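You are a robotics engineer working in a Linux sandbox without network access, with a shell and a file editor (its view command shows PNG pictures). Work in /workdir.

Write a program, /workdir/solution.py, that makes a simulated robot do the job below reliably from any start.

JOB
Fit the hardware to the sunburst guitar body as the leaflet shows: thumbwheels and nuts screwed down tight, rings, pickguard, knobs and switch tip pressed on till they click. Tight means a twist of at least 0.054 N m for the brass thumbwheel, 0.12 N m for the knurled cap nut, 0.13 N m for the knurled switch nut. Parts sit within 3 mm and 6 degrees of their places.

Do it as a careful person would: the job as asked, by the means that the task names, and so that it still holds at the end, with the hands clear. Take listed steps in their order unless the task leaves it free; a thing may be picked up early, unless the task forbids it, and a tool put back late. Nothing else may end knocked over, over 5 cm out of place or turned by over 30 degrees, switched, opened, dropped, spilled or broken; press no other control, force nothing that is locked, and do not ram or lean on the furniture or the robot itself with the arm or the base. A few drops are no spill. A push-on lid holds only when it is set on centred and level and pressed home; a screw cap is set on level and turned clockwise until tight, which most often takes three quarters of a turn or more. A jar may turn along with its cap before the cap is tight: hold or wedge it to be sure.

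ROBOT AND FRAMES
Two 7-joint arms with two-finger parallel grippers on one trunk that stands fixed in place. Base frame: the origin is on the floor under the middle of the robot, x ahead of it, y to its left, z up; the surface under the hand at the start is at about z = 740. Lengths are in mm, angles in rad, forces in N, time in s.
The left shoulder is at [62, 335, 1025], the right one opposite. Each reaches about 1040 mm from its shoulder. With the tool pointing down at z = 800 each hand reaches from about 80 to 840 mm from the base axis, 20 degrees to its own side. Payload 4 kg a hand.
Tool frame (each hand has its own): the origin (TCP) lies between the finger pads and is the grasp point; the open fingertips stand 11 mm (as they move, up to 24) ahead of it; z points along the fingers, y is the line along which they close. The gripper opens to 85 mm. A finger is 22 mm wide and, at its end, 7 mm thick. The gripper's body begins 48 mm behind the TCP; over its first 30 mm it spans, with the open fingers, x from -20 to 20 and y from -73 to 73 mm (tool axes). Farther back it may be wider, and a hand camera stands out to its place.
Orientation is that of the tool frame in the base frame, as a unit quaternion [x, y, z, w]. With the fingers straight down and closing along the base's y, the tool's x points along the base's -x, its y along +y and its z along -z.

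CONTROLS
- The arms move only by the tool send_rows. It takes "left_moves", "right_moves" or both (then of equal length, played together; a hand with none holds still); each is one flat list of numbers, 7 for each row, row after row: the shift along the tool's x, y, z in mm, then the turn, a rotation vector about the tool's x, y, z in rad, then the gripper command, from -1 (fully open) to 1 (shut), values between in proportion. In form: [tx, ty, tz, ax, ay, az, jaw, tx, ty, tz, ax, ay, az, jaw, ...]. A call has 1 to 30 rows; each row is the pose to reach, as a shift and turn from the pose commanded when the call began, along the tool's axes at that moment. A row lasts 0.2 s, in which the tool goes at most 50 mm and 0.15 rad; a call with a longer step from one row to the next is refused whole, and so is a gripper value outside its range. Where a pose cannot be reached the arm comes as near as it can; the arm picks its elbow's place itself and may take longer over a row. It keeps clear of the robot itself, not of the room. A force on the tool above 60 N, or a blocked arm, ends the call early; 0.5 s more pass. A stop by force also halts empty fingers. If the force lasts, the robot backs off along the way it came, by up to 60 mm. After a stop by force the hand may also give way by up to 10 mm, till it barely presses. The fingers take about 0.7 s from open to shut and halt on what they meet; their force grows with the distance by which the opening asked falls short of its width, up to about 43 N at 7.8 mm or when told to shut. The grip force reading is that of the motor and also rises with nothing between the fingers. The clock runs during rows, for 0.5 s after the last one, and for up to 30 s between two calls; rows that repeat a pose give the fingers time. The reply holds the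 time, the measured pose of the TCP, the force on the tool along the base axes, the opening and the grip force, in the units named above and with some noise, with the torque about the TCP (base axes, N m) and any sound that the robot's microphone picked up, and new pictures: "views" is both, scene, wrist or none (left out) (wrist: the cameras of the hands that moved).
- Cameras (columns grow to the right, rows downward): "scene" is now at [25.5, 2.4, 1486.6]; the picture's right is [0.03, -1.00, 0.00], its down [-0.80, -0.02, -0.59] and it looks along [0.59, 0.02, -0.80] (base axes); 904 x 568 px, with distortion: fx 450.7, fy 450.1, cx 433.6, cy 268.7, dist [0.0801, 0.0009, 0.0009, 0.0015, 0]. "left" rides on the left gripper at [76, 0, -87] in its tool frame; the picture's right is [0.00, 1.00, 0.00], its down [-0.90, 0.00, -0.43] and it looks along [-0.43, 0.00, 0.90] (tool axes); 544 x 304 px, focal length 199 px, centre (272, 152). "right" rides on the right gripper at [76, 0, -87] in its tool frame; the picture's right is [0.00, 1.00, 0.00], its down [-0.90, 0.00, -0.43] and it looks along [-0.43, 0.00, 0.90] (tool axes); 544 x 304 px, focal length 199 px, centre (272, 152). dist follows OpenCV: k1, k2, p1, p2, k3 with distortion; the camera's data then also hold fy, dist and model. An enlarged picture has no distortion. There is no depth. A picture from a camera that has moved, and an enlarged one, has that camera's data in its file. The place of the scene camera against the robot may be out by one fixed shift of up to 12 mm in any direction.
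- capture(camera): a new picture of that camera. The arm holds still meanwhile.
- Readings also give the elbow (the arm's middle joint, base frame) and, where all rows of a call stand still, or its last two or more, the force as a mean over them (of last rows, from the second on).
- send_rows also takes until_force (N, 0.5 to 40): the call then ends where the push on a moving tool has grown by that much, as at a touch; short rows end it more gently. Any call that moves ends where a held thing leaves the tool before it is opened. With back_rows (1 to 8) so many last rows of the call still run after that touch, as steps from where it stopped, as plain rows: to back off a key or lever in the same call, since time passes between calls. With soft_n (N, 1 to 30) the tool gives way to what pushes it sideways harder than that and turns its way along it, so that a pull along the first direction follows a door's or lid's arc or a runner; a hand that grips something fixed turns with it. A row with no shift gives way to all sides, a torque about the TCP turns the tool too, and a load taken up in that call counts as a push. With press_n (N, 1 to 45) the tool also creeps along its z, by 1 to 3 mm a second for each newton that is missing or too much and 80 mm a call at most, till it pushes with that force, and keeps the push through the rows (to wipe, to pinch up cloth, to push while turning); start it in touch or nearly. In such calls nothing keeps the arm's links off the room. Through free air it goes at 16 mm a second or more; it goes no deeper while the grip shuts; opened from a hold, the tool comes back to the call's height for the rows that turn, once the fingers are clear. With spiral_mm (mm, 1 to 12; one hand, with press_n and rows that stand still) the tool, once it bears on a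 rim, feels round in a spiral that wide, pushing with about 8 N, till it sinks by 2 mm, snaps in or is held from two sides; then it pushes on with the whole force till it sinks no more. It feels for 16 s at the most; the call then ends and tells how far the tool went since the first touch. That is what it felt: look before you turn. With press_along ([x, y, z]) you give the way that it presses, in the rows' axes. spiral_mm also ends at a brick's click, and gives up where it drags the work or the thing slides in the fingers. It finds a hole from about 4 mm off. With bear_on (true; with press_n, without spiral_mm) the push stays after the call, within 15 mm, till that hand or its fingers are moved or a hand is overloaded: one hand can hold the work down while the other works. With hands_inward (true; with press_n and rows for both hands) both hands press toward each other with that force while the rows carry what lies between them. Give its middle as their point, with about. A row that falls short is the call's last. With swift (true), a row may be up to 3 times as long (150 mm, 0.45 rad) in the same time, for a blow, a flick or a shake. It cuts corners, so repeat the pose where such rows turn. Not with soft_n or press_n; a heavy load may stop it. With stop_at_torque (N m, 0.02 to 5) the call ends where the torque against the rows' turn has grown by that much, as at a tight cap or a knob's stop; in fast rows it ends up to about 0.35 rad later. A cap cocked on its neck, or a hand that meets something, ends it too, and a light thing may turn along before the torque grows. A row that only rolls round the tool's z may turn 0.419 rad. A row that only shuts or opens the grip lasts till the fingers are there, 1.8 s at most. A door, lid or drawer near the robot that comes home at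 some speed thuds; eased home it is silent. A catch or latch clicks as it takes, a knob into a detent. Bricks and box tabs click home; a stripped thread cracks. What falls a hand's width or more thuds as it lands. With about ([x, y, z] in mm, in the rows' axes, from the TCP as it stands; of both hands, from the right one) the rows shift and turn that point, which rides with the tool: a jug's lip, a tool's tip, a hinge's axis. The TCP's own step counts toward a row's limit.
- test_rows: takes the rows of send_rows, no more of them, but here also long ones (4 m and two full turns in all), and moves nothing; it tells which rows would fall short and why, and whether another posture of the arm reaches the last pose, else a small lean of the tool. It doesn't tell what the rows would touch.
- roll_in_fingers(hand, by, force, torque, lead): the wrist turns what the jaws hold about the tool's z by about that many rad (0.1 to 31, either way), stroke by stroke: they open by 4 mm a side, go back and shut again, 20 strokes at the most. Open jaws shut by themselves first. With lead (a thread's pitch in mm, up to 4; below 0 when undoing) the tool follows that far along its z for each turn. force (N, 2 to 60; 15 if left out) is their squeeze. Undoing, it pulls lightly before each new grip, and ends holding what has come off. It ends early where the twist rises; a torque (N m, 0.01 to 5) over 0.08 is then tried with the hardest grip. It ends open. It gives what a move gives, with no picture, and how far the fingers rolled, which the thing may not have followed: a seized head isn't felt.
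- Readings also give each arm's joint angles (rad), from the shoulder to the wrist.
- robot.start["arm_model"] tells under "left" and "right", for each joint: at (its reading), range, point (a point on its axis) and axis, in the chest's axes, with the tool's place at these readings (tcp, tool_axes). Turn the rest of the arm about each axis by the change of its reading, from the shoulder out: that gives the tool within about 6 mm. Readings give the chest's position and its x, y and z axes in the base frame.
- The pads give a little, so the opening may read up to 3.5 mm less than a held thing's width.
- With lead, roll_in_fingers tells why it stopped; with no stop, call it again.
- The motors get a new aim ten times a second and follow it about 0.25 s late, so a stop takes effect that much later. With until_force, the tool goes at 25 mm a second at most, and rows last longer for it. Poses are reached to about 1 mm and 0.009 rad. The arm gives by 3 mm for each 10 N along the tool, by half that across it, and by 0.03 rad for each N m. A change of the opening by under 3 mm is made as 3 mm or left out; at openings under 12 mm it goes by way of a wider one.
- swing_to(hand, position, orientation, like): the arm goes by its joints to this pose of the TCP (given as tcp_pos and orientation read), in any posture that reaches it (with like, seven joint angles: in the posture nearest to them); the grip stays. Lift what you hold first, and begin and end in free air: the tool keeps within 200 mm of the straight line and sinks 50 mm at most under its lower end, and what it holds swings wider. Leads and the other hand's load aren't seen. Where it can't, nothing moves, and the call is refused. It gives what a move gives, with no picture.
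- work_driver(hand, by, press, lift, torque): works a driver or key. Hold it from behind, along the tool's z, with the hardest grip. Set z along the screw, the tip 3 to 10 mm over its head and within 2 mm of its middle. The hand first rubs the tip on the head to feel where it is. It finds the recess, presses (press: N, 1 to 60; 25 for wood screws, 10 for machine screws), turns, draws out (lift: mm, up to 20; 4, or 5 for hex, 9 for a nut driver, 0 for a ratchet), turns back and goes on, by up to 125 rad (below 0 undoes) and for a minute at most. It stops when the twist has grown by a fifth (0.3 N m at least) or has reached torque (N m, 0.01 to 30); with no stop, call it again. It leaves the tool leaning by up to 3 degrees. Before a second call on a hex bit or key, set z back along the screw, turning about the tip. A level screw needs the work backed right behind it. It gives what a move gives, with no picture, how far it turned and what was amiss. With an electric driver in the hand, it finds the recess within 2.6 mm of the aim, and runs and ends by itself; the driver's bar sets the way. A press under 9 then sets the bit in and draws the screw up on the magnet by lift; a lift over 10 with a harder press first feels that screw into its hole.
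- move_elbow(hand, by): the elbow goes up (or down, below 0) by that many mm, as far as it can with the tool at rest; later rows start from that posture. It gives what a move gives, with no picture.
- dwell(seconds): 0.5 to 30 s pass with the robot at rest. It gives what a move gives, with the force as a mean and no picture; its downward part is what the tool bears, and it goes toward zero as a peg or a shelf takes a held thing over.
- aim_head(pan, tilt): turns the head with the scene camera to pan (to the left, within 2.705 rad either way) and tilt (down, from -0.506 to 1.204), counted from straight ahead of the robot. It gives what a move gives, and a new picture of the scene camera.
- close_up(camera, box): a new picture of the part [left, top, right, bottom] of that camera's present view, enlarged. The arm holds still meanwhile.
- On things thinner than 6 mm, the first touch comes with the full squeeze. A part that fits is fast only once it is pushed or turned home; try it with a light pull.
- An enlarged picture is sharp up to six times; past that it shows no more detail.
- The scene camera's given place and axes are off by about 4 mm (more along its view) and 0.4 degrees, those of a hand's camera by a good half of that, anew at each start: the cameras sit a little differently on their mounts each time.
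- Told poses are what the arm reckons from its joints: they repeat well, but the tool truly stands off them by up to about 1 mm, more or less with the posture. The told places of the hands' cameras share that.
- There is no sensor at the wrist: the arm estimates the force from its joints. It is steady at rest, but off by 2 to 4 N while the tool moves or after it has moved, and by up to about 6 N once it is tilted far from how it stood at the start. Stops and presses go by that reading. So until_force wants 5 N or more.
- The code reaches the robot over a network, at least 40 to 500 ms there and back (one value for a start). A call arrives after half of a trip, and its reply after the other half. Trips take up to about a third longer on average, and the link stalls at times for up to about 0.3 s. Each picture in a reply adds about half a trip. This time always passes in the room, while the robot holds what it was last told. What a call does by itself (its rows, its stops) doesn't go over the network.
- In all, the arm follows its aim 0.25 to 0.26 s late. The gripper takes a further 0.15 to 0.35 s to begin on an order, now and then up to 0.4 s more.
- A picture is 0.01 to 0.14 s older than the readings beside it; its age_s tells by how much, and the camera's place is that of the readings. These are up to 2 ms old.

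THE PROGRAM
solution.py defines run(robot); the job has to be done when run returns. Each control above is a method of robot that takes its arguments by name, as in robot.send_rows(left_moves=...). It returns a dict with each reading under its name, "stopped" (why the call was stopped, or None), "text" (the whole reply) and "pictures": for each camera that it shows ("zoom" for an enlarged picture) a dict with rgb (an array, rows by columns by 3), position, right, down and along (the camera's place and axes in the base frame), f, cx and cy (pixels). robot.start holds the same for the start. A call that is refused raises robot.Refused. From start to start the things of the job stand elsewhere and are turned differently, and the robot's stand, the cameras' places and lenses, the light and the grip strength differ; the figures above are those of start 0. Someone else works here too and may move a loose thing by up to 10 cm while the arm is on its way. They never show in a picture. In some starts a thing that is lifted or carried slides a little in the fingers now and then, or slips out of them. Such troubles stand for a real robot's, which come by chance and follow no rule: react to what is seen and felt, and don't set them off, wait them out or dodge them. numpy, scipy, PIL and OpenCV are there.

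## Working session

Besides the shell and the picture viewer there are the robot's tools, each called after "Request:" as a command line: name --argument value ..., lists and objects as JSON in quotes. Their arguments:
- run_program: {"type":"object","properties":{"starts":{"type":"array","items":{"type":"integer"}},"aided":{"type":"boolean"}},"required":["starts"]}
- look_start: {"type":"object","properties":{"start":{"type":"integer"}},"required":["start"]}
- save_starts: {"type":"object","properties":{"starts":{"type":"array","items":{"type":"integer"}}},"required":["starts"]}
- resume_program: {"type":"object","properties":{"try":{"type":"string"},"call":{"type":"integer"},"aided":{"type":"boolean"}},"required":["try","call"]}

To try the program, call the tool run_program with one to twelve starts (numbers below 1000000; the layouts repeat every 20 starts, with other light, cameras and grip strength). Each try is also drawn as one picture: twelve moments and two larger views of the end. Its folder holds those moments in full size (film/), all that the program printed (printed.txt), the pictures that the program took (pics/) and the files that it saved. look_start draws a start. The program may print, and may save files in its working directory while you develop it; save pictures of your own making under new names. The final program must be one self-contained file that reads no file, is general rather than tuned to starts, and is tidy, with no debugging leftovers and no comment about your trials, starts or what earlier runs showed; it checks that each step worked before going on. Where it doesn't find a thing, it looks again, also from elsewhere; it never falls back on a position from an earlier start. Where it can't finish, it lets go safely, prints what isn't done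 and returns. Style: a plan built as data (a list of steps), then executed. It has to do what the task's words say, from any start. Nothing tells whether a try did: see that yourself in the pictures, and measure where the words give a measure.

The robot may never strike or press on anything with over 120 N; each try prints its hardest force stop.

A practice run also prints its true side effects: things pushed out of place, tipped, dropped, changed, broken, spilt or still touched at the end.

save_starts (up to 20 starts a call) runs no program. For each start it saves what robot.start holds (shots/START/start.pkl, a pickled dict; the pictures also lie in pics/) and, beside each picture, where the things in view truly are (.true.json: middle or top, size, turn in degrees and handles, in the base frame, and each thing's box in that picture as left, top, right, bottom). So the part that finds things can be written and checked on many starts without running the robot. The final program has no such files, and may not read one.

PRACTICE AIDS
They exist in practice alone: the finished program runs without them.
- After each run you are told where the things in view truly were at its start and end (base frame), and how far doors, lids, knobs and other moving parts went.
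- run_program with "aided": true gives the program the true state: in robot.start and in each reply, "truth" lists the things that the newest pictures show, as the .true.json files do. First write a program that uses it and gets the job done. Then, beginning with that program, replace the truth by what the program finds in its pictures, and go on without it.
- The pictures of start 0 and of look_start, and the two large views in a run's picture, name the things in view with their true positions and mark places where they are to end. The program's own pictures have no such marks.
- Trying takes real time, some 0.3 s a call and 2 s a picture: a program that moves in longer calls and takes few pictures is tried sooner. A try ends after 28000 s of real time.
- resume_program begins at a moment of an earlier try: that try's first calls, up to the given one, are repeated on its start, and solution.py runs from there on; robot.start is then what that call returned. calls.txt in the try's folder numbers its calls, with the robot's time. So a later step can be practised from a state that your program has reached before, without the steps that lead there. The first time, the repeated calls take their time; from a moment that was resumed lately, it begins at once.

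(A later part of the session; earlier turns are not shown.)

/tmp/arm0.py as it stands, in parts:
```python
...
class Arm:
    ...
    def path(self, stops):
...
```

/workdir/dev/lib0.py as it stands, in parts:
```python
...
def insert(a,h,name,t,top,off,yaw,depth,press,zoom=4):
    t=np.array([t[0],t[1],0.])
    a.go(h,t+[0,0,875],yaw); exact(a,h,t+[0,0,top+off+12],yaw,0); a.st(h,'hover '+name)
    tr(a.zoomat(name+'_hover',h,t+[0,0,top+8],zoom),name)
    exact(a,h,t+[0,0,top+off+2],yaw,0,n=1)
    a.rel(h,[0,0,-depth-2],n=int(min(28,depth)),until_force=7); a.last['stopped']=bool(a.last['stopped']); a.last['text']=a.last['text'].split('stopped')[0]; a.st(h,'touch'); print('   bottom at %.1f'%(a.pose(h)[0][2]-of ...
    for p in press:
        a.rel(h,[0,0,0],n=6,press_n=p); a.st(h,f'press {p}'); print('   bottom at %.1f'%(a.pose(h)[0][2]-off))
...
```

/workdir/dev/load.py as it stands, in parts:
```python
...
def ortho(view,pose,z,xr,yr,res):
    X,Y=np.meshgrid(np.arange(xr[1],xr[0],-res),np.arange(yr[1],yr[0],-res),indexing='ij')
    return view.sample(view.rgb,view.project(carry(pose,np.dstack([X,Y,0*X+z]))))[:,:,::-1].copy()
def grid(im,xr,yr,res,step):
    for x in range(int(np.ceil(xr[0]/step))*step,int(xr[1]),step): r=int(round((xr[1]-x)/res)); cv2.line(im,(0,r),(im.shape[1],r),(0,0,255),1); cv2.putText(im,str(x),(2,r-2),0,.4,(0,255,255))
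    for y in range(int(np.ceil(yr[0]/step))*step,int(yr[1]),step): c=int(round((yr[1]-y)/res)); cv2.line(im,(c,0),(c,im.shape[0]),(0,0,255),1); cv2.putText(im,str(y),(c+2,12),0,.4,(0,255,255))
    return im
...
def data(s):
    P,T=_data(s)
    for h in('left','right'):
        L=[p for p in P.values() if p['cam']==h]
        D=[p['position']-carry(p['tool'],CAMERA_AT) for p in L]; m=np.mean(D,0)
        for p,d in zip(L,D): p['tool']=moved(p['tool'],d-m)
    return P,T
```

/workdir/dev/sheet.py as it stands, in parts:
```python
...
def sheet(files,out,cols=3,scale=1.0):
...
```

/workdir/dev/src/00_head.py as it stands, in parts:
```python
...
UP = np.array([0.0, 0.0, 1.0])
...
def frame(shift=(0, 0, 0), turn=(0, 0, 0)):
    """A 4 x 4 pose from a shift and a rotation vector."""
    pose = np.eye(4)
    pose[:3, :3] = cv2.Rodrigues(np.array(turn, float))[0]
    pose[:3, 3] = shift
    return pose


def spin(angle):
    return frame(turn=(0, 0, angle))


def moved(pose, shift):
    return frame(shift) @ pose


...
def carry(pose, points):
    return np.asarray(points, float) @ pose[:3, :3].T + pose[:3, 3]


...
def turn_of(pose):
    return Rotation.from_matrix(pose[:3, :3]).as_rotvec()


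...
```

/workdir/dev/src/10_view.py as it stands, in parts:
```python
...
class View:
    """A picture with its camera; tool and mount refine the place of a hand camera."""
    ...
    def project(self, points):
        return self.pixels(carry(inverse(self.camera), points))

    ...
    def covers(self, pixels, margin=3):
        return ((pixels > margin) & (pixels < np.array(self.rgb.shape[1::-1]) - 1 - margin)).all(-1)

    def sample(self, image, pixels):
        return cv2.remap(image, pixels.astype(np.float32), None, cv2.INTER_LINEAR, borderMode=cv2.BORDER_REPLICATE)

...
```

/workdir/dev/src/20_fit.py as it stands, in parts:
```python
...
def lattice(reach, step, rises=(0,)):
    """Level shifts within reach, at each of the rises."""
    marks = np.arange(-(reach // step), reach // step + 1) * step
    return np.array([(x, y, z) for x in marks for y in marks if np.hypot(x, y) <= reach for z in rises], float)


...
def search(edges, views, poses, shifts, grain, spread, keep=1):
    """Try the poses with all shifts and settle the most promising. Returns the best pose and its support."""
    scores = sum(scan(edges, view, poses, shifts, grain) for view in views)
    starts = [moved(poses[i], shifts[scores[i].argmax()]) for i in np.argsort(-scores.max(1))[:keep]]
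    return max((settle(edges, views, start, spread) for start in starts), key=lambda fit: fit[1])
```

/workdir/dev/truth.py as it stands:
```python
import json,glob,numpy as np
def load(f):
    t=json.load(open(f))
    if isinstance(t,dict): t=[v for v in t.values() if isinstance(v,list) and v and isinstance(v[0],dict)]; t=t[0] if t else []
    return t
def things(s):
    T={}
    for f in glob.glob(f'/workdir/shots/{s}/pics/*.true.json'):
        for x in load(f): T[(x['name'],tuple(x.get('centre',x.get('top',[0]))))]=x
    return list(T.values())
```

View /workdir/start0/pics/000_scene.png

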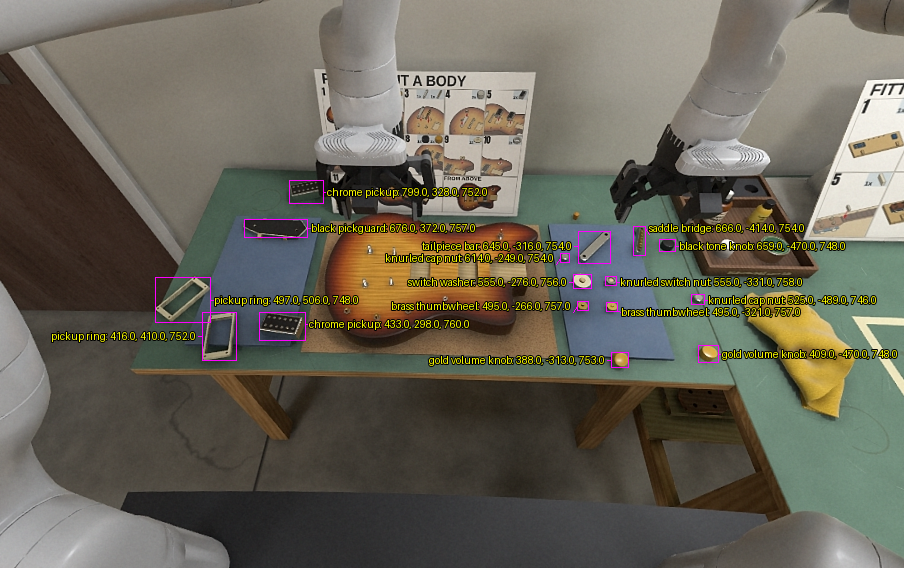

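```bash
cd /workdir; cat dev/pk.py dev/t_parts.py dev/sheet.py dev/last.sh; ls runs/013_start3 runs/013_start3/pics | head -30; python3 - <<'E'
import sys; sys.path.insert(0,'dev')
from truth import *
for t in things(0): print(t)
E
```

```text
import pickle,glob,sys,numpy as np,cv2
sys.path.insert(0,'/workdir/dev')
from sheet import sheet
def data(s):
    d=sorted(x for x in glob.glob(f'/workdir/runs/*_start{s}') if glob.glob(x+'/things.pkl'))[-1]
    return pickle.load(open(d+'/mypics.pkl','rb')),pickle.load(open(d+'/things.pkl','rb'))
from load import *
import time
KN={'chrome pickup':PICKUP,'saddle bridge':BRIDGE,'tailpiece bar':TAIL,'switch washer':WASHER,'pickup ring':RING,'black pickguard':GUARD,'brass thumbwheel':WHEEL,'knurled cap nut':CAP,'gold volume knob':GOLD,'black tone knob':BLACK,'knurled switch nut':NUT}
def mounts(s):
    f=f'/tmp/mounts{s}.pkl'
    if not os.path.exists(f):
        P,T=data(s); M={}
        for h in('right','left'):
            m,b,sup=calibrate([mk(P[f'cal_{h}_{k}']) for k in range(3)],frame(T['off']+[556,-6,740])); M[h]=m
            print(s,h,m[:3,3],turn_of(m)*1000,b[:3,3],round(turn_of(b)[2]*1000,1),round(sup,2))
        pickle.dump(M,open(f,'wb'))
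    return pickle.load(open(f,'rb'))
if __name__=='__main__':
  ims=[];out=[]
  for s in map(int,sys.argv[1].split(',')):
    P,T=data(s); M=mounts(s)
    for k in P:
        if 'thing' in P[k] and k.endswith('_0'):
            t=P[k]['thing']; kind=KN[t['name']]; h=P[k]['cam']
            if len(sys.argv)>2 and sys.argv[2] not in kind.name: continue
            V=[mk(P[k[:-1]+i],M[h]) for i in '01']; t0=time.time()
            hd=np.radians(t['yaw']+(90 if kind is GUARD else 0)+5)
            pose,sup=locate(kind,V,np.array(t['centre'])+[5,-4,2],hd,(740,748,755.5) if kind in(WHEEL,WASHER,NUT,GUARD) else (740,748))
            print(s,kind.name[:9].ljust(9),'err',middle(kind,pose)-t['centre'],'tilt %.0f/%d low %.1f sup %.2f  %.1fs'%(np.degrees(tilt_of(pose)),t['tilt'],lowest(kind,pose),sup,time.time()-t0))
            ims.append((f'{s} {kind.name}',over(V[0],kind.edges,pose,1))); out.append((kind.name,V,pose))
  sheet(ims,'/tmp/s.png',4,0.75)
import sys, cv2, numpy as np, os
def sheet(files,out,cols=3,scale=1.0):
    ims=[]
    for f in files:
        im=cv2.imread(f) if isinstance(f,str) else f[1]
        if im is None: continue
        name=os.path.basename(f)[:-4] if isinstance(f,str) else f[0]
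        if scale!=1: im=cv2.resize(im,None,fx=scale,fy=scale,interpolation=cv2.INTER_AREA if scale<1 else cv2.INTER_CUBIC)
        im=im.copy(); cv2.putText(im,name,(4,14),0,0.45,(0,0,0),3); cv2.putText(im,name,(4,14),0,0.45,(0,255,255),1); ims.append(im)
    h=max(i.shape[0] for i in ims); w=max(i.shape[1] for i in ims)
    W=np.zeros((h*((len(ims)+cols-1)//cols),w*cols,3),np.uint8)
    for k,i in enumerate(ims): W[k//cols*h:k//cols*h+i.shape[0],k%cols*w:k%cols*w+i.shape[1]]=i
    cv2.imwrite(out,W)
if __name__=='__main__':
    sheet(sys.argv[4:],sys.argv[1],int(sys.argv[2]),float(sys.argv[3]))
#!/bin/bash
d=$(ls -d /workdir/runs/* | tail -1); echo $d; cut -c1-${1:-230} $d/printed.txt
runs/013_start3:
calls.txt
film
film.png
mypics.pkl
pics
printed.txt
solution.py
things.pkl

runs/013_start3/pics:
000_left.json
000_left.png
000_right.json
000_right.png
000_scene.json
000_scene.png
004_scene.json
004_scene.png
005_zoom.json
005_zoom.png
006_zoom.json
006_zoom.png
007_zoom.json
007_zoom.png
008_zoom.json
008_zoom.png
009_zoom.json
009_zoom.png
010_zoom.json
{'name': 'chrome pickup', 'centre': [799.0, 328.0, 752.0], 'size': [38.0, 70.0, 24.0], 'yaw': 19.0, 'tilt': 0, 'foot_top_z': [740.0, 764.0], 'box': [347, 225, 358, 242]}
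{'name': 'chrome pickup', 'centre': [433.0, 298.0, 760.0], 'size': [38.0, 70.0, 24.0], 'yaw': -8.0, 'tilt': 0, 'foot_top_z': [748.0, 772.0], 'box': [363, 77, 411, 104]}
{'name': 'saddle bridge', 'centre': [666.0, -414.0, 754.0], 'size': [13.0, 89.0, 14.0], 'yaw': 66.0, 'tilt': 22, 'foot_top_z': [739.0, 769.0], 'box': [56, 177, 71, 205]}
{'name': 'tailpiece bar', 'centre': [645.0, -316.0, 754.0], 'size': [19.0, 103.0, 12.0], 'yaw': 47.0, 'tilt': 0, 'foot_top_z': [748.0, 760.0], 'box': [87, 168, 113, 199]}
{'name': 'switch washer', 'centre': [555.0, -276.0, 756.0], 'size': [34.0, 34.0, 2.0], 'yaw': -90.0, 'tilt': 0, 'foot_top_z': [755.0, 757.0], 'box': [94, 142, 111, 157]}
{'name': 'pickup ring', 'centre': [497.0, 506.0, 748.0], 'size': [47.0, 89.0, 8.0], 'yaw': -125.0, 'tilt': 6, 'foot_top_z': [740.0, 757.0], 'box': [452, 97, 503, 144]}
{'name': 'pickup ring', 'centre': [416.0, 410.0, 752.0], 'size': [47.0, 89.0, 8.0], 'yaw': 101.0, 'tilt': 0, 'foot_top_z': [748.0, 756.0], 'box': [429, 51, 466, 106]}
{'name': 'black pickguard', 'centre': [676.0, 372.0, 757.0], 'size': [140.0, 48.0, 3.0], 'yaw': -90.0, 'tilt': 0, 'foot_top_z': [756.0, 759.0], 'box': [368, 187, 419, 203]}
{'name': 'brass thumbwheel', 'centre': [495.0, -321.0, 757.0], 'size': [19.0, 19.0, 4.0], 'yaw': -90.0, 'tilt': 0, 'foot_top_z': [755.0, 759.0], 'box': [63, 118, 75, 127]}
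{'name': 'knurled cap nut', 'centre': [614.0, -249.0, 754.0], 'size': [16.0, 16.0, 12.0], 'yaw': -97.0, 'tilt': 0, 'foot_top_z': [748.0, 760.0], 'box': [119, 168, 130, 177]}
{'name': 'brass thumbwheel', 'centre': [495.0, -266.0, 757.0], 'size': [19.0, 19.0, 4.0], 'yaw': -90.0, 'tilt': 0, 'foot_top_z': [755.0, 759.0], 'box': [91, 118, 102, 127]}
{'name': 'knurled cap nut', 'centre': [525.0, -489.0, 746.0], 'size': [16.0, 16.0, 12.0], 'yaw': -45.0, 'tilt': 0, 'foot_top_z': [740.0, 752.0], 'box': [0, 131, 8, 139]}
{'name': 'gold volume knob', 'centre': [409.0, -470.0, 748.0], 'size': [25.0, 25.0, 15.0], 'yaw': 134.0, 'tilt': 0, 'foot_top_z': [740.0, 755.0]}
{'name': 'gold volume knob', 'centre': [388.0, -313.0, 753.0], 'size': [25.0, 25.0, 15.0], 'yaw': -102.0, 'tilt': 32, 'foot_top_z': [738.0, 767.0], 'box': [38, 56, 60, 73]}
{'name': 'black tone knob', 'centre': [659.0, -470.0, 748.0], 'size': [25.0, 25.0, 15.0], 'yaw': -1.0, 'tilt': 0, 'foot_top_z': [740.0, 755.0], 'box': [32, 182, 49, 193]}
{'name': 'knurled switch nut', 'centre': [555.0, -331.0, 758.0], 'size': [19.0, 19.0, 6.0], 'yaw': -90.0, 'tilt': 0, 'foot_top_z': [755.0, 761.0], 'box': [70, 145, 82, 154]}
```

```bash
cd /workdir/dev; cat > /tmp/a.py <<'E'
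from load import *
ims=[]
for s in (1,3,4,16):
    P,T=data(s); ims.append((str(s),P['leaf']['rgb'][:,:,::-1].copy()))
    print(s,P['sl']['rgb'].shape,P['sl']['f'],P['full']['rgb'].shape,P['full']['f'],P['full']['position'],[k for k in P['full'] if k!='rgb'])
sheet(ims,'/tmp/s.png',2,0.9)
E
PYTHONPATH=. python3 /tmp/a.py
```

```text
Traceback (most recent call last):
  File "/tmp/a.py", line 1, in <module>
    from load import *
  File "/workdir/dev/load.py", line 3, in <module>
    from pk import *
  File "/workdir/dev/pk.py", line 1, in <module>
    import pickle,glob,sys,numpy as np,cv2
ModuleNotFoundError: No module named 'cv2'
```

View /tmp/s.png

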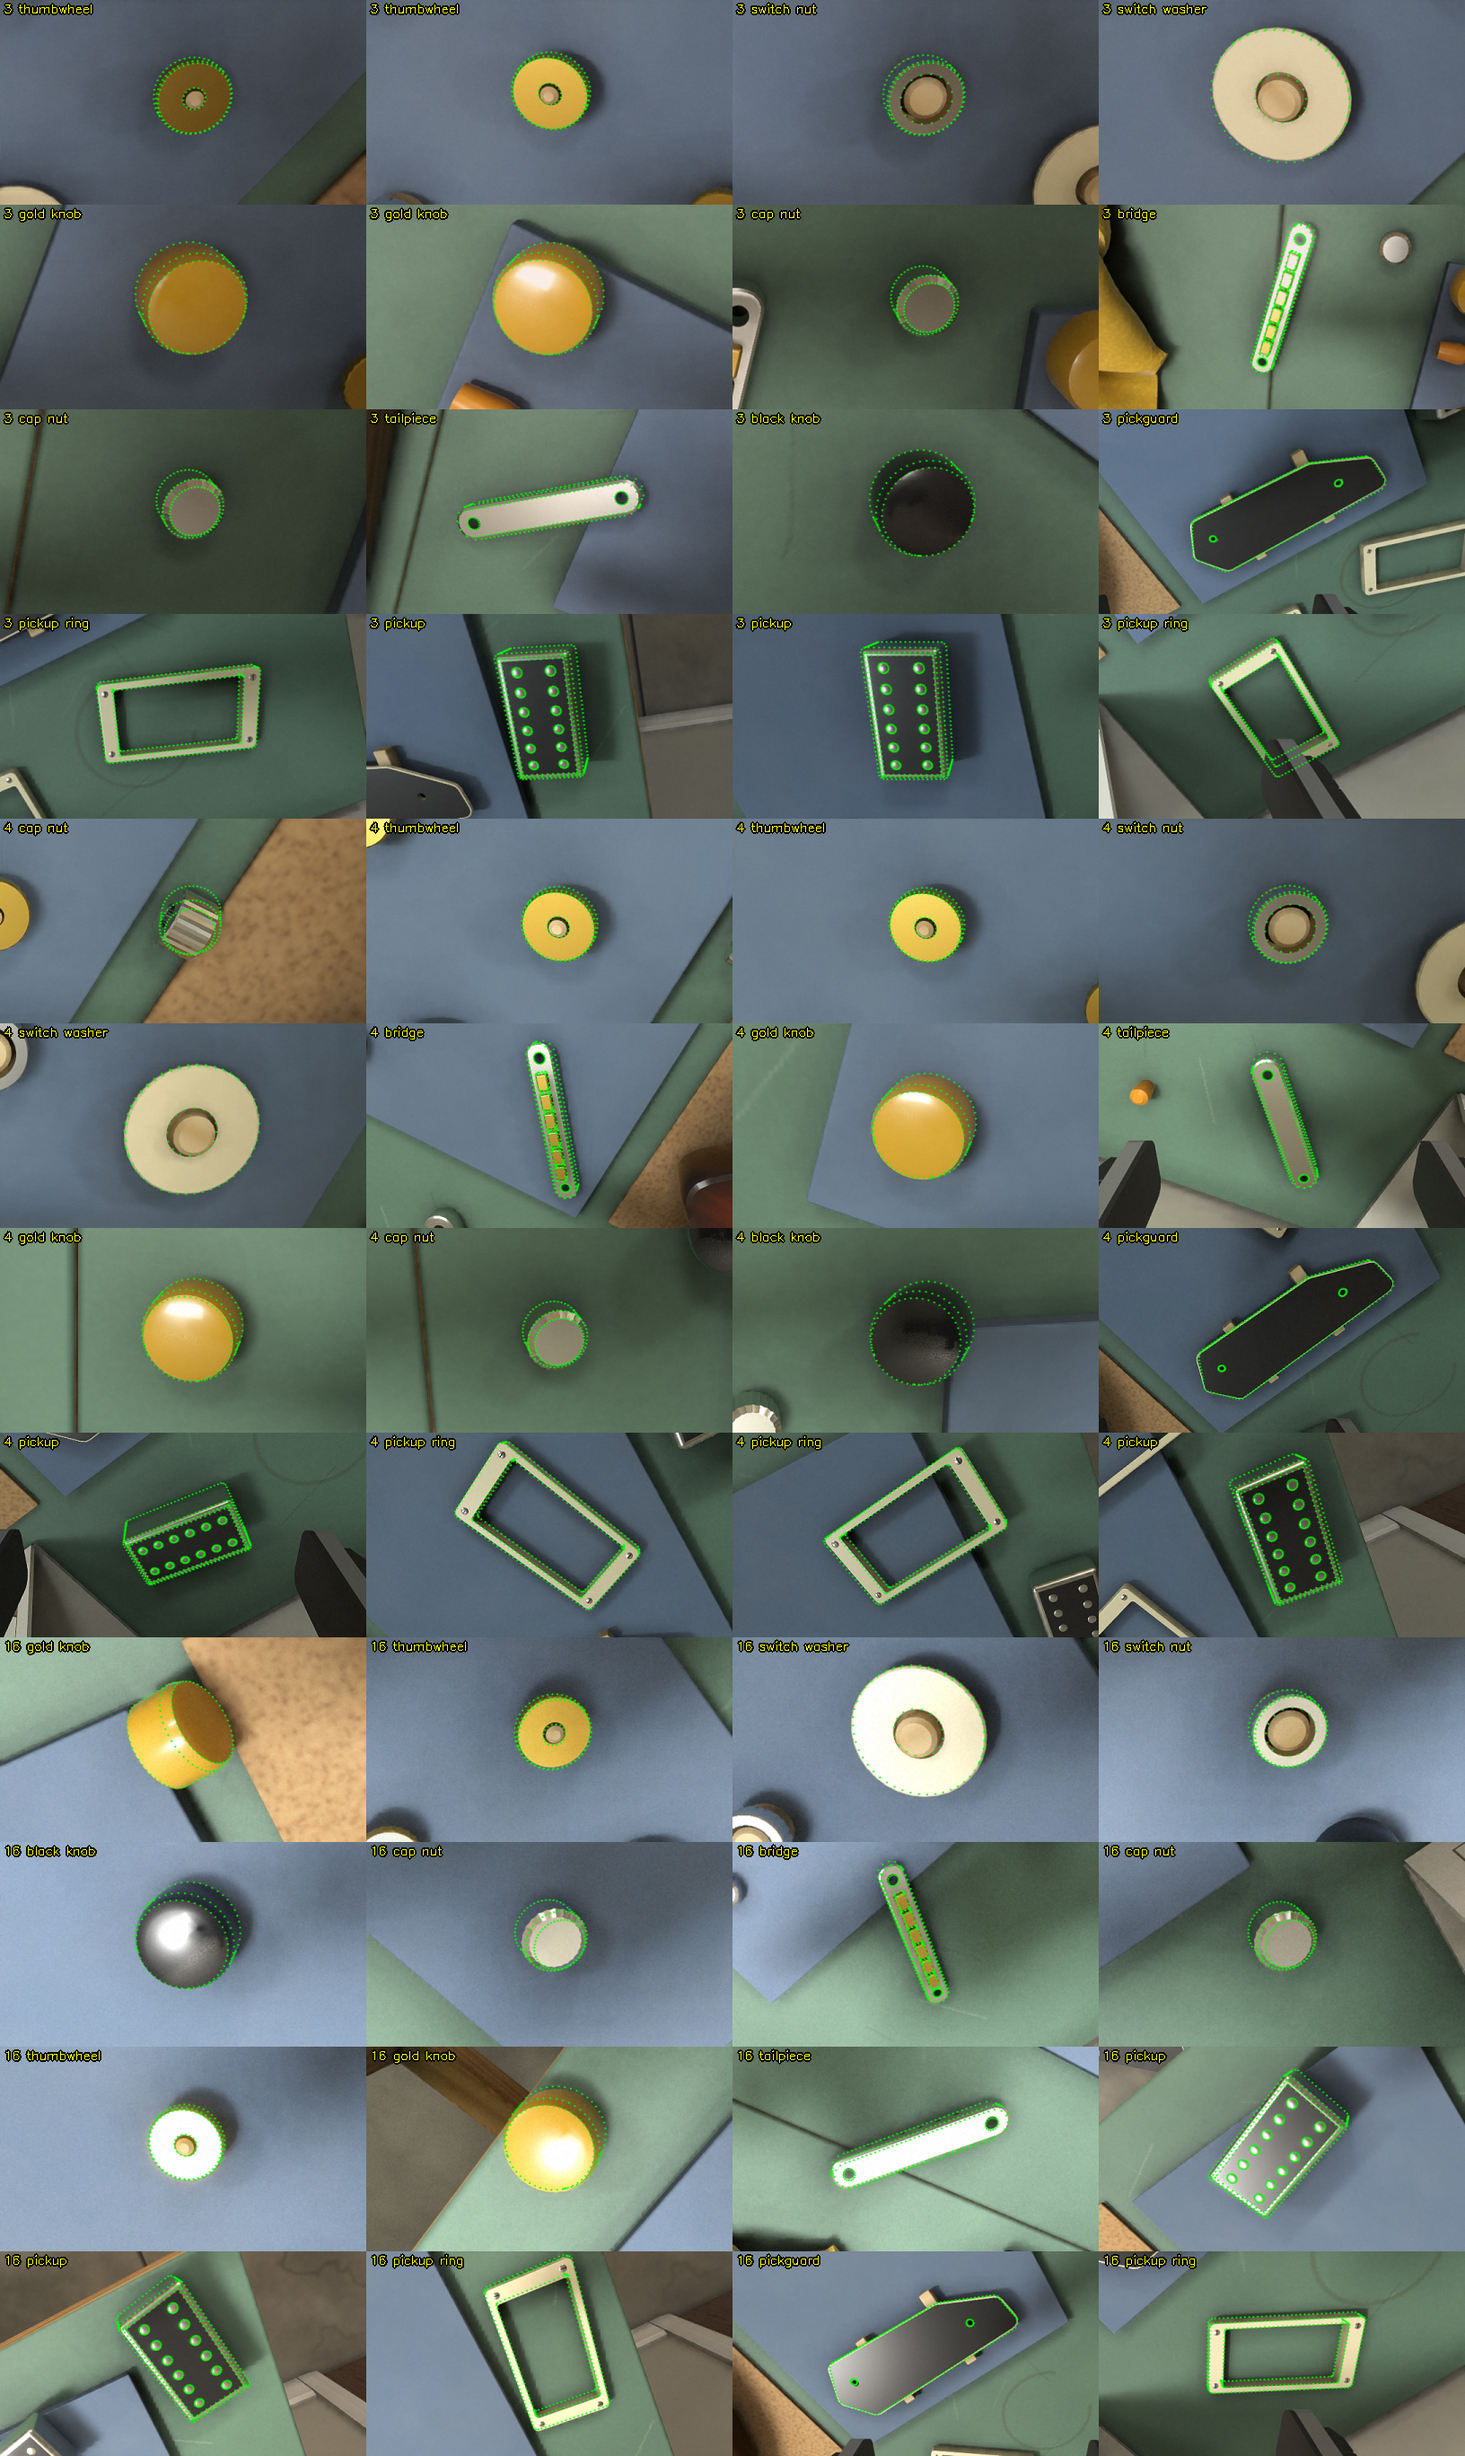

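```bash
cd /workdir/dev; echo $PYTHONPATH; cat > r.sh <<'E'
#!/bin/bash
cd /workdir/dev; export OMP_NUM_THREADS=1; PYTHONPATH=/workdir/dev:$PYTHONPATH python3 "$@"
E
chmod +x r.sh; ./r.sh /tmp/a.py
```

```text
1 (571, 904, 3) 883.5 (568, 904, 3) 345.7 [  27.2  -16.6 1490.9] ['position', 'right', 'down', 'along', 'f', 'cx', 'cy', 'fy', 'dist', 'model', 'age_s', 'truth', 'cam']
3 (571, 904, 3) 1197.0 (568, 904, 3) 474.2 [  19.6   -5.9 1480.4] ['position', 'right', 'down', 'along', 'f', 'cx', 'cy', 'fy', 'dist', 'model', 'age_s', 'truth', 'cam']
4 (571, 904, 3) 958.7 (568, 904, 3) 378.1 [  27.3   -5.5 1489.1] ['position', 'right', 'down', 'along', 'f', 'cx', 'cy', 'fy', 'dist', 'model', 'age_s', 'truth', 'cam']
16 (571, 904, 3) 1130.5 (568, 904, 3) 446.4 [  22.5  -12.2 1484.3] ['position', 'right', 'down', 'along', 'f', 'cx', 'cy', 'fy', 'dist', 'model', 'age_s', 'truth', 'cam']
```

View /tmp/s.png

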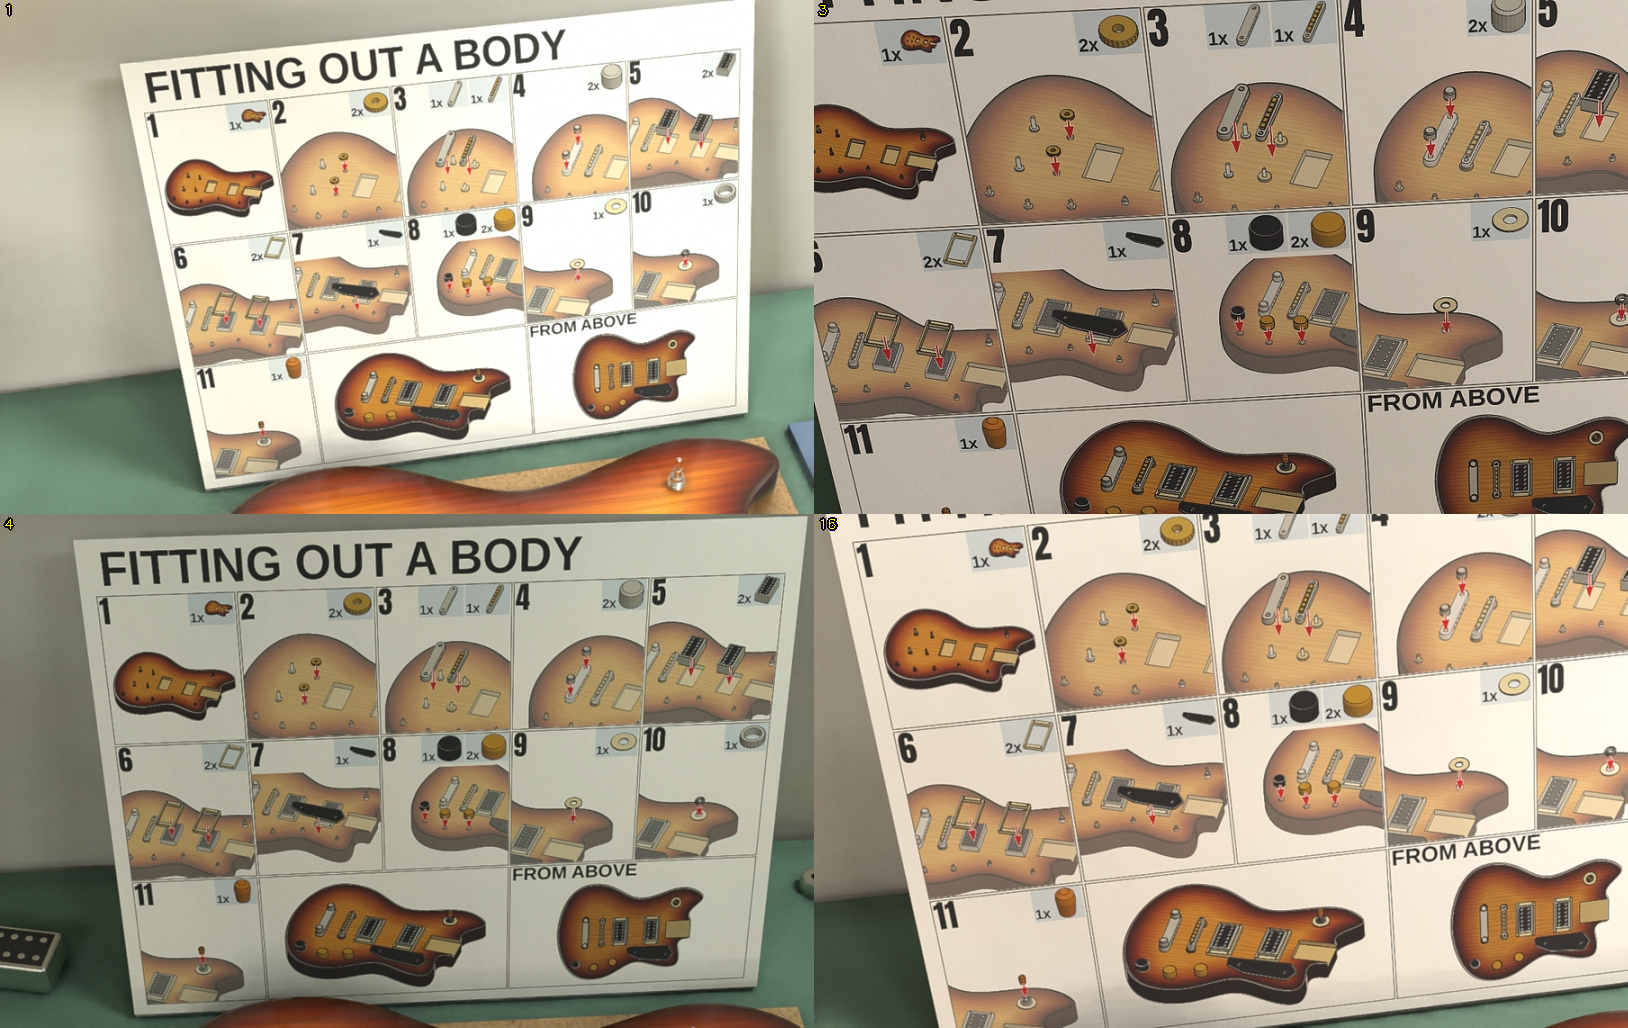

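```bash
cd /workdir; cat > /tmp/a.py <<'E'
from load import *
from truth import things
for s in range(20):
    T=things(s); st=pickle.load(open(f'/workdir/shots/{s}/start.pkl','rb'))
    w=[t for t in T if t['name']=='switch washer']
    if not w: print(s,'no washer'); continue
    b=np.array(w[0]['centre'])-[2,-276,16]
    out=[]
    for nm,p in (('post+',POSTS[1]),('stud+',STUDS[1]),('post-',POSTS[0]),('sw',SWITCH)):
        d=[np.linalg.norm(b+[*p,45+25+310]-[62,y,1025]) for y in(335,-335)]; out.append('%s L%.0f R%.0f'%(nm,*d))
    print(s,b[:2],' | '.join(out),[(t['name'].split()[-1],t['tilt']) for t in T if t['tilt']>12])
E
dev/r.sh /tmp/a.py; grep -l roll_in_fingers runs/*/solution.py; grep -h -i "roll" runs/00[5-9]*/printed.txt runs/01[0-2]*/printed.txt | cut -c1-330 | head -12
```

```text
0 [553.   0.] post+ L585 R691 | stud+ L571 R727 | post- L520 R637 | sw L738 R625 [('bridge', 22), ('knob', 32)]
1 [ 608. -149.] post+ L704 R657 | stud+ L682 R683 | post- L644 R592 | sw L876 R643 []
2 [558. -49.] post+ L611 R665 | stud+ L593 R699 | post- L548 R608 | sw L772 R614 []
3 [458.   1.] post+ L501 R622 | stud+ L483 R661 | post- L438 R573 | sw L665 R539 []
4 [558. -99.] post+ L636 R638 | stud+ L614 R669 | post- L575 R577 | sw L806 R602 [('nut', 90), ('knob', 24)]
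5 [ 558. -149.] post+ L663 R613 | stud+ L639 R641 | post- L605 R550 | sw L840 R594 [('knob', 20)]
6 [558. -99.] post+ L636 R638 | stud+ L614 R669 | post- L575 R577 | sw L806 R602 [('knob', 26)]
7 [658.   1.] post+ L681 R775 | stud+ L670 R807 | post- L613 R716 | sw L822 R723 []
8 [558. -99.] post+ L636 R638 | stud+ L614 R669 | post- L575 R577 | sw L806 R602 []
9 [508. -49.] post+ L568 R626 | stud+ L548 R661 | post- L506 R571 | sw L735 R567 [('nut', 35)]
10 [458.   1.] post+ L501 R622 | stud+ L483 R661 | post- L438 R573 | sw L665 R539 [('bar', 18)]
11 [458.   1.] post+ L501 R622 | stud+ L483 R661 | post- L438 R573 | sw L665 R539 []
12 [508. -99.] post+ L594 R597 | stud+ L571 R629 | post- L536 R538 | sw L770 R554 []
13 [458. -99.] post+ L554 R557 | stud+ L529 R591 | post- L499 R501 | sw L737 R506 [('knob', 25)]
14 [458.   1.] post+ L501 R622 | stud+ L483 R661 | post- L438 R573 | sw L665 R539 [('ring', 16)]
15 [ 658. -149.] post+ L746 R701 | stud+ L725 R727 | post- L684 R636 | sw L913 R692 [('knob', 31)]
16 [558. -99.] post+ L636 R638 | stud+ L614 R669 | post- L575 R577 | sw L806 R602 [('knob', 75)]
17 [ 667. -153.] post+ L756 R708 | stud+ L735 R733 | post- L694 R642 | sw L922 R701 []
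18 [558.   1.] post+ L589 R696 | stud+ L575 R731 | post- L523 R641 | sw L741 R630 []
19 [558.   1.] post+ L589 R696 | stud+ L575 R731 | post- L523 R641 | sw L741 R630 []
runs/005_start0/solution.py
runs/010_start0/solution.py
[79.9/145] roll [515.2, 100.9, 815.8] yaw -3.076 F [-1.5, 0.4, 1.1] T [-0.03, 0.0, 0.06] w 26.5 f 0.1 q7 -0.689 None ['fingers rolled: 12.008', 'strokes: 5']
[141.8/251] roll [516.6, 102.4, 818.6] yaw -2.384 F [0.2, 0.8, 1.5] T [-0.17, 0.16, -0.08] w 4.3 f 39.6 q7 -0.079 the grip shut on nothing ['fingers rolled: 11.868', 'strokes: 5', 'stopped: the grip shut on nothing']
[188.5/327] roll [515.8, 101.5, 818.8] yaw -2.939 F [0.2, 0.9, 0.3] T [-0.24, -0.09, 0.08] w 12.9 f 0.1 q7 -0.562 the twist at the wrist rose to the torque asked for ['fingers rolled: 6.789', 'strokes: 5', 'stopped: the twist at the wrist rose to the torque asked for']
fingers rolled: 6.789
dict_keys(['stopped', 'text', 't', 'left_tcp_pos', 'left_orientation', 'left_ft_force', 'left_mean force', 'left_ft_torque', 'left_gripper_width', 'left_finger_force', 'left_joint angles', 'left_elbow', 'right_tcp_pos', 'right_orientation', 'right_ft_force', 'right_mean force', 'right_ft_torque', 'right_gripper_width', 'right_fi
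[231.3/88] roll [514.4, 100.6, 812.1] yaw 0.224 F [-0.2, -0.6, 0.8] T [0.08, -0.12, -0.13] w 27.7 f 0.1 q7 2.136 the twist at the wrist rose to the torque asked for ['fingers rolled: 0.0', 'strokes: 2', 'stopped: the twist at the wrist rose to the torque asked for']
[242.9/106] roll [514.1, 100.7, 812.1] yaw 0.233 F [0.7, 0.7, 0.2] T [-0.25, 0.02, -0.04] w 27.7 f 0.1 q7 2.149 the twist at the wrist rose to the torque asked for ['fingers rolled: 0.0', 'strokes: 2', 'stopped: the twist at the wrist rose to the torque asked for']
```

```bash
cd /workdir; cat > /tmp/a.py <<'E'
from load import *
st=pickle.load(open('/workdir/shots/0/start.pkl','rb'))
for h in ('left','right'):
    m=st['arm_model'][h]; print(h,{k:np.round(np.array(v),2).tolist() for k,v in m.items() if k in('range','point','at')})
ims=[]
for s in (1,3,4,16):
    P,T=data(s); v=View(P['sm'])
    g=frame(T['off']+[553,0,740])
    b,sup=search(BODY_EDGES,[v],[moved(g,r*UP)@spin(t) for r in(-14,-7,0,7,14) for t in(-.02,0,.02)],lattice(36,1.2),0.9,[3,3,6,.007,.007,.01],keep=3)
    print(s,b[:3,3]-g[:3,3],turn_of(b)*1000,sup)
    xr,yr=(-260,360),(-720,600)
    o=[ortho(View(P[k]),b,8,xr,yr,1.6) for k in('sl','sm','sr')]
    im=o[1]; n=im.shape[1]; im[:,:int(n*.28)]=o[0][:,:int(n*.28)]; im[:,int(n*.62):]=o[2][:,int(n*.62):]
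    def rect(x0,x1,y0,y1): cv2.rectangle(im,(int((600-y0)/1.6),int((360-x0)/1.6)),(int((600-y1)/1.6),int((360-x1)/1.6)),(0,0,255),1)
    rect(-160,157,277,464);rect(-161,156,-404,-227);rect(-171,147,-205,255);rect(18,310,-700,-508);rect(168,200,-183,232)
    ims.append((str(s),im))
sheet(ims,'/tmp/s.png',2,1)
E
dev/r.sh /tmp/a.py
```

```text
left {'at': [0.3, 0.39, -0.38, 1.37, 0.15, 1.41, 2.46], 'range': [[-3.05, 3.05], [-2.2, 2.2], [-3.05, 3.05], [0.03, 2.53], [-3.05, 3.05], [-2.04, 2.04], [-3.05, 3.05]], 'point': [[60.0, 330.0, -128.4], [61.6, 335.1, 0.0], [140.6, 317.5, 194.3], [213.9, 288.7, 389.5], [370.2, 154.6, 356.7], [451.4, 88.8, 339.6], [451.4, 88.5, 172.2]]}
right {'at': [-0.57, 0.56, -1.0, 1.53, 0.48, 1.31, 2.66], 'range': [[-3.05, 3.05], [-2.2, 2.2], [-3.05, 3.05], [0.03, 2.53], [-3.05, 3.05], [-2.04, 2.04], [-3.05, 3.05]], 'point': [[60.0, -330.0, -128.4], [57.1, -334.5, 0.0], [147.7, -400.8, 178.0], [239.9, -456.4, 358.9], [416.4, -357.7, 308.3], [507.1, -310.0, 281.2], [506.8, -310.0, 113.7]]}
1 [ -8.09   0.33 -10.73] [-0.37  2.26  2.98] 0.7053997628007267
3 [ -5.01  -0.81 -12.  ] [-1.11 -0.28  0.74] 0.7770207548539975
4 [ -0.89  -0.45 -14.05] [ 1.8  -0.03 -0.31] 0.7469886466731093
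16 [-5.96 -9.36  1.66] [-7.44 -3.86 -5.43] 0.7370406472136644
```

View /tmp/s.png

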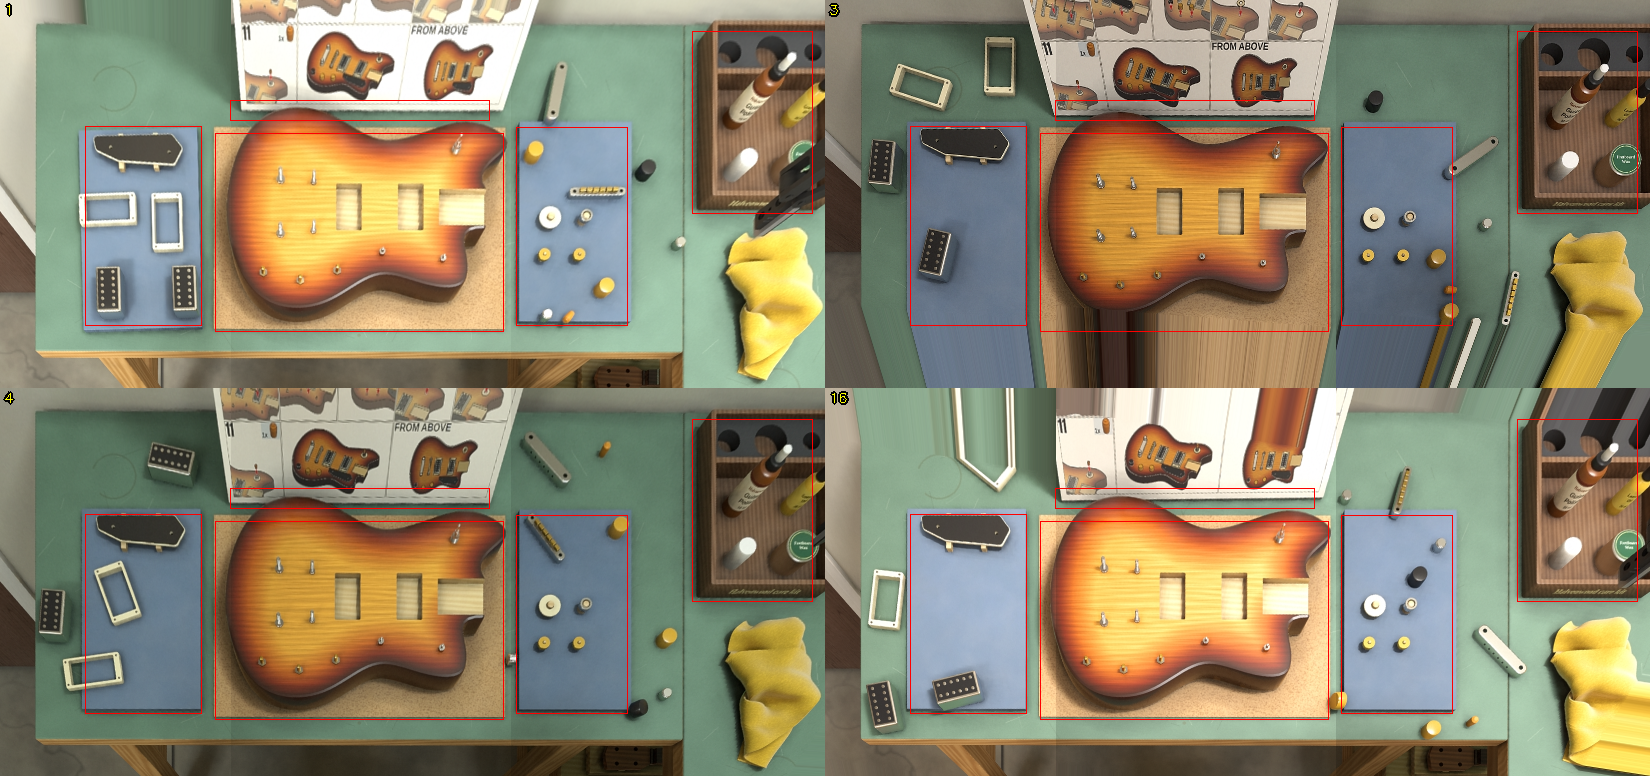

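```bash
cd /workdir; cat > /tmp/a.py <<'E'
from load import *
B={}
for s in (1,3,4,16):
    P,T=data(s); v=View(P['sm'])
    g=frame(T['off']+[553,0,740])
    b,sup=search(BODY_EDGES,[v],[moved(g,r*UP)@spin(t) for r in(-14,-7,0,7,14) for t in(-.02,0,.02)],lattice(36,1.2),0.9,[3,3,6,.007,.007,.01],keep=3); B[s]=b
    def edge(k,z,axis,at,span):
        v=View(P[k]); t=np.arange(at-16,at+16,.25); u=np.linspace(*span,60); A,Bb=np.meshgrid(t,u)
        pts=np.dstack([A,Bb,0*A+z] if axis==0 else [Bb,A,0*A+z]); px=v.project(carry(b,pts))
        if not v.covers(px).mean()>.9: return np.nan
        c=np.median(np.log(v.sample(v.rgb,px)+10.),0); c=c-c.mean(1,keepdims=True)
        d=np.linalg.norm(c[6:]-c[:-6],axis=1); return round(t[3:-3][d.argmax()],1)
    print(s,'L',edge('sl',8,0,160,(285,455)),edge('sl',0,0,-160,(285,455)),edge('sl',0,1,277,(-100,100)),edge('sl',8,1,466,(-100,100)),
      'R',edge('sr',8,0,160,(-400,-235)),edge('sr',0,0,-160,(-400,-235)),edge('sm',0,1,-227,(-100,100)),edge('sr',8,1,-406,(-100,100)),
      'mat',edge('sm',2,0,158,(225,250)),edge('sm',0,0,-171,(-190,190)),edge('sm',2,1,-205,(-140,-20)),edge('sl',2,1,255,(-140,-20)),
      'table',edge('sl',0,0,-205,(260,500)),edge('sl',0,1,540,(-150,150)),edge('sl',0,0,318,(300,500)),'leaf',edge('sm',0,0,182,(-80,60)),'tray',edge('sr',0,0,18,(-680,-530)),edge('sr',0,1,-508,(30,250)))
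pickle.dump(B,open('/tmp/B.pkl','wb'))
P,T=data(4); k=[k for k in P if 'thing' in P[k] and 'guard' in P[k]['thing']['name']]
sheet([(i,P[i]['rgb'][:,:,::-1].copy()) for i in k],'/tmp/s.png',2,1.4)
E
dev/r.sh /tmp/a.py
```

```text
1 L 144.8 -164.2 261.8 470.2 R 166.8 -149.5 -212.0 -410.2 mat 164.2 -162.5 -210.5 260.5 table -197.0 547.5 nan leaf 166.8 tray 31.8 -521.5
3 L 154.0 nan 261.8 470.0 R 165.8 nan -231.0 -409.5 mat 162.5 nan -210.2 260.5 table nan 548.5 329.5 leaf 181.5 tray 31.5 -519.2
4 L 157.0 -152.0 261.8 470.5 R 166.2 -152.8 -212.0 -409.5 mat 164.0 -163.0 -210.2 260.5 table -198.0 549.2 331.5 leaf 166.8 tray 32.0 -520.5
16 L 157.2 -151.5 261.8 470.0 R 167.0 -152.8 -212.0 -409.8 mat 164.0 -162.8 -210.2 260.5 table -198.0 549.2 nan leaf 166.8 tray 31.5 -521.2
```

View /tmp/s.png

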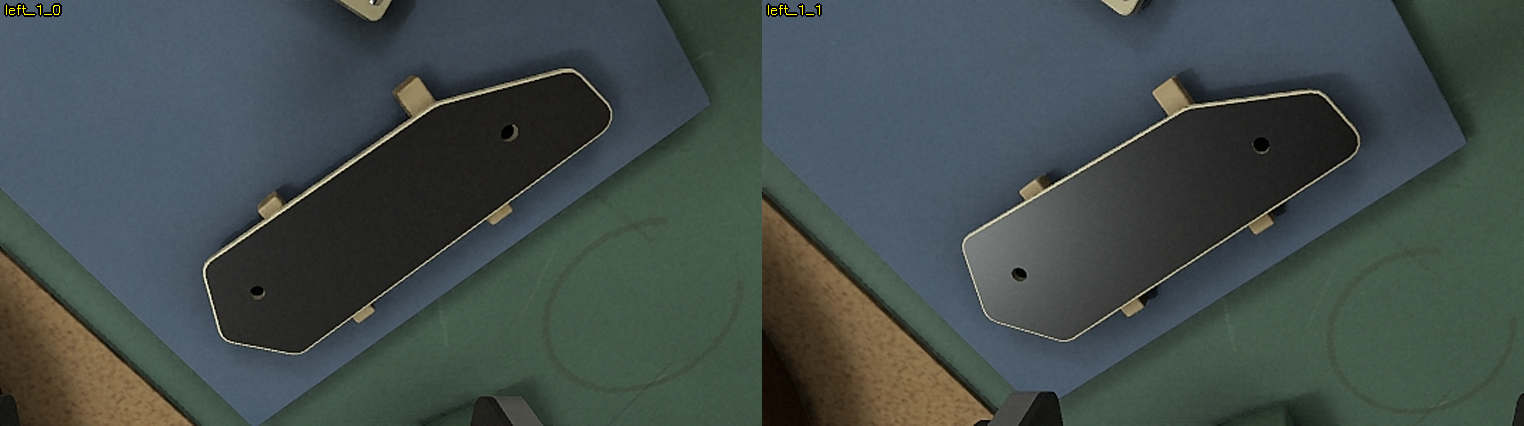

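```bash
cd /workdir; cat > /tmp/a.py <<'E'
from load import *
B=pickle.load(open('/tmp/B.pkl','rb')); V={}
for s in (1,4,3):
    P,T=data(s); V[s]=View(P['leaf'])
def img(s,ang,x0,yr=(-150,150),ur=(20,250)):
    U,Y=np.meshgrid(np.arange(ur[1],ur[0],-1.),np.arange(yr[1],yr[0],-1.),indexing='ij')
    pts=np.dstack([x0+U*np.cos(ang),Y,U*np.sin(ang)]); return V[s].sample(V[s].rgb,V[s].project(carry(B[s],pts)))
def hp(i):
    g=np.log(i.mean(2).astype('f4')+10); return cv2.GaussianBlur(g,(0,0),2)-cv2.GaussianBlur(g,(0,0),10)
best=[]
for a in range(50,88,2):
  for x0 in range(170,196,3):
    A,C,D=[hp(img(s,np.radians(a),x0)) for s in (1,4,3)]
    best.append((np.corrcoef(A.ravel(),C.ravel())[0,1]+np.corrcoef(D.ravel(),C.ravel())[0,1],a,x0))
best.sort(reverse=True); print(best[:4]); _,a,x0=best[0]
im=img(4,np.radians(a),x0,(-240,290),(-20,380))[:,:,::-1].copy(); cv2.imwrite('/tmp/s.png',grid(im,(-20,380),(-240,290),1,50))
E
dev/r.sh /tmp/a.py
```

```text
[(np.float64(0.8366203362007457), 72, 182), (np.float64(0.8310033289401949), 74, 185), (np.float64(0.8282484502072128), 72, 185), (np.float64(0.8282032340045056), 70, 179)]
```

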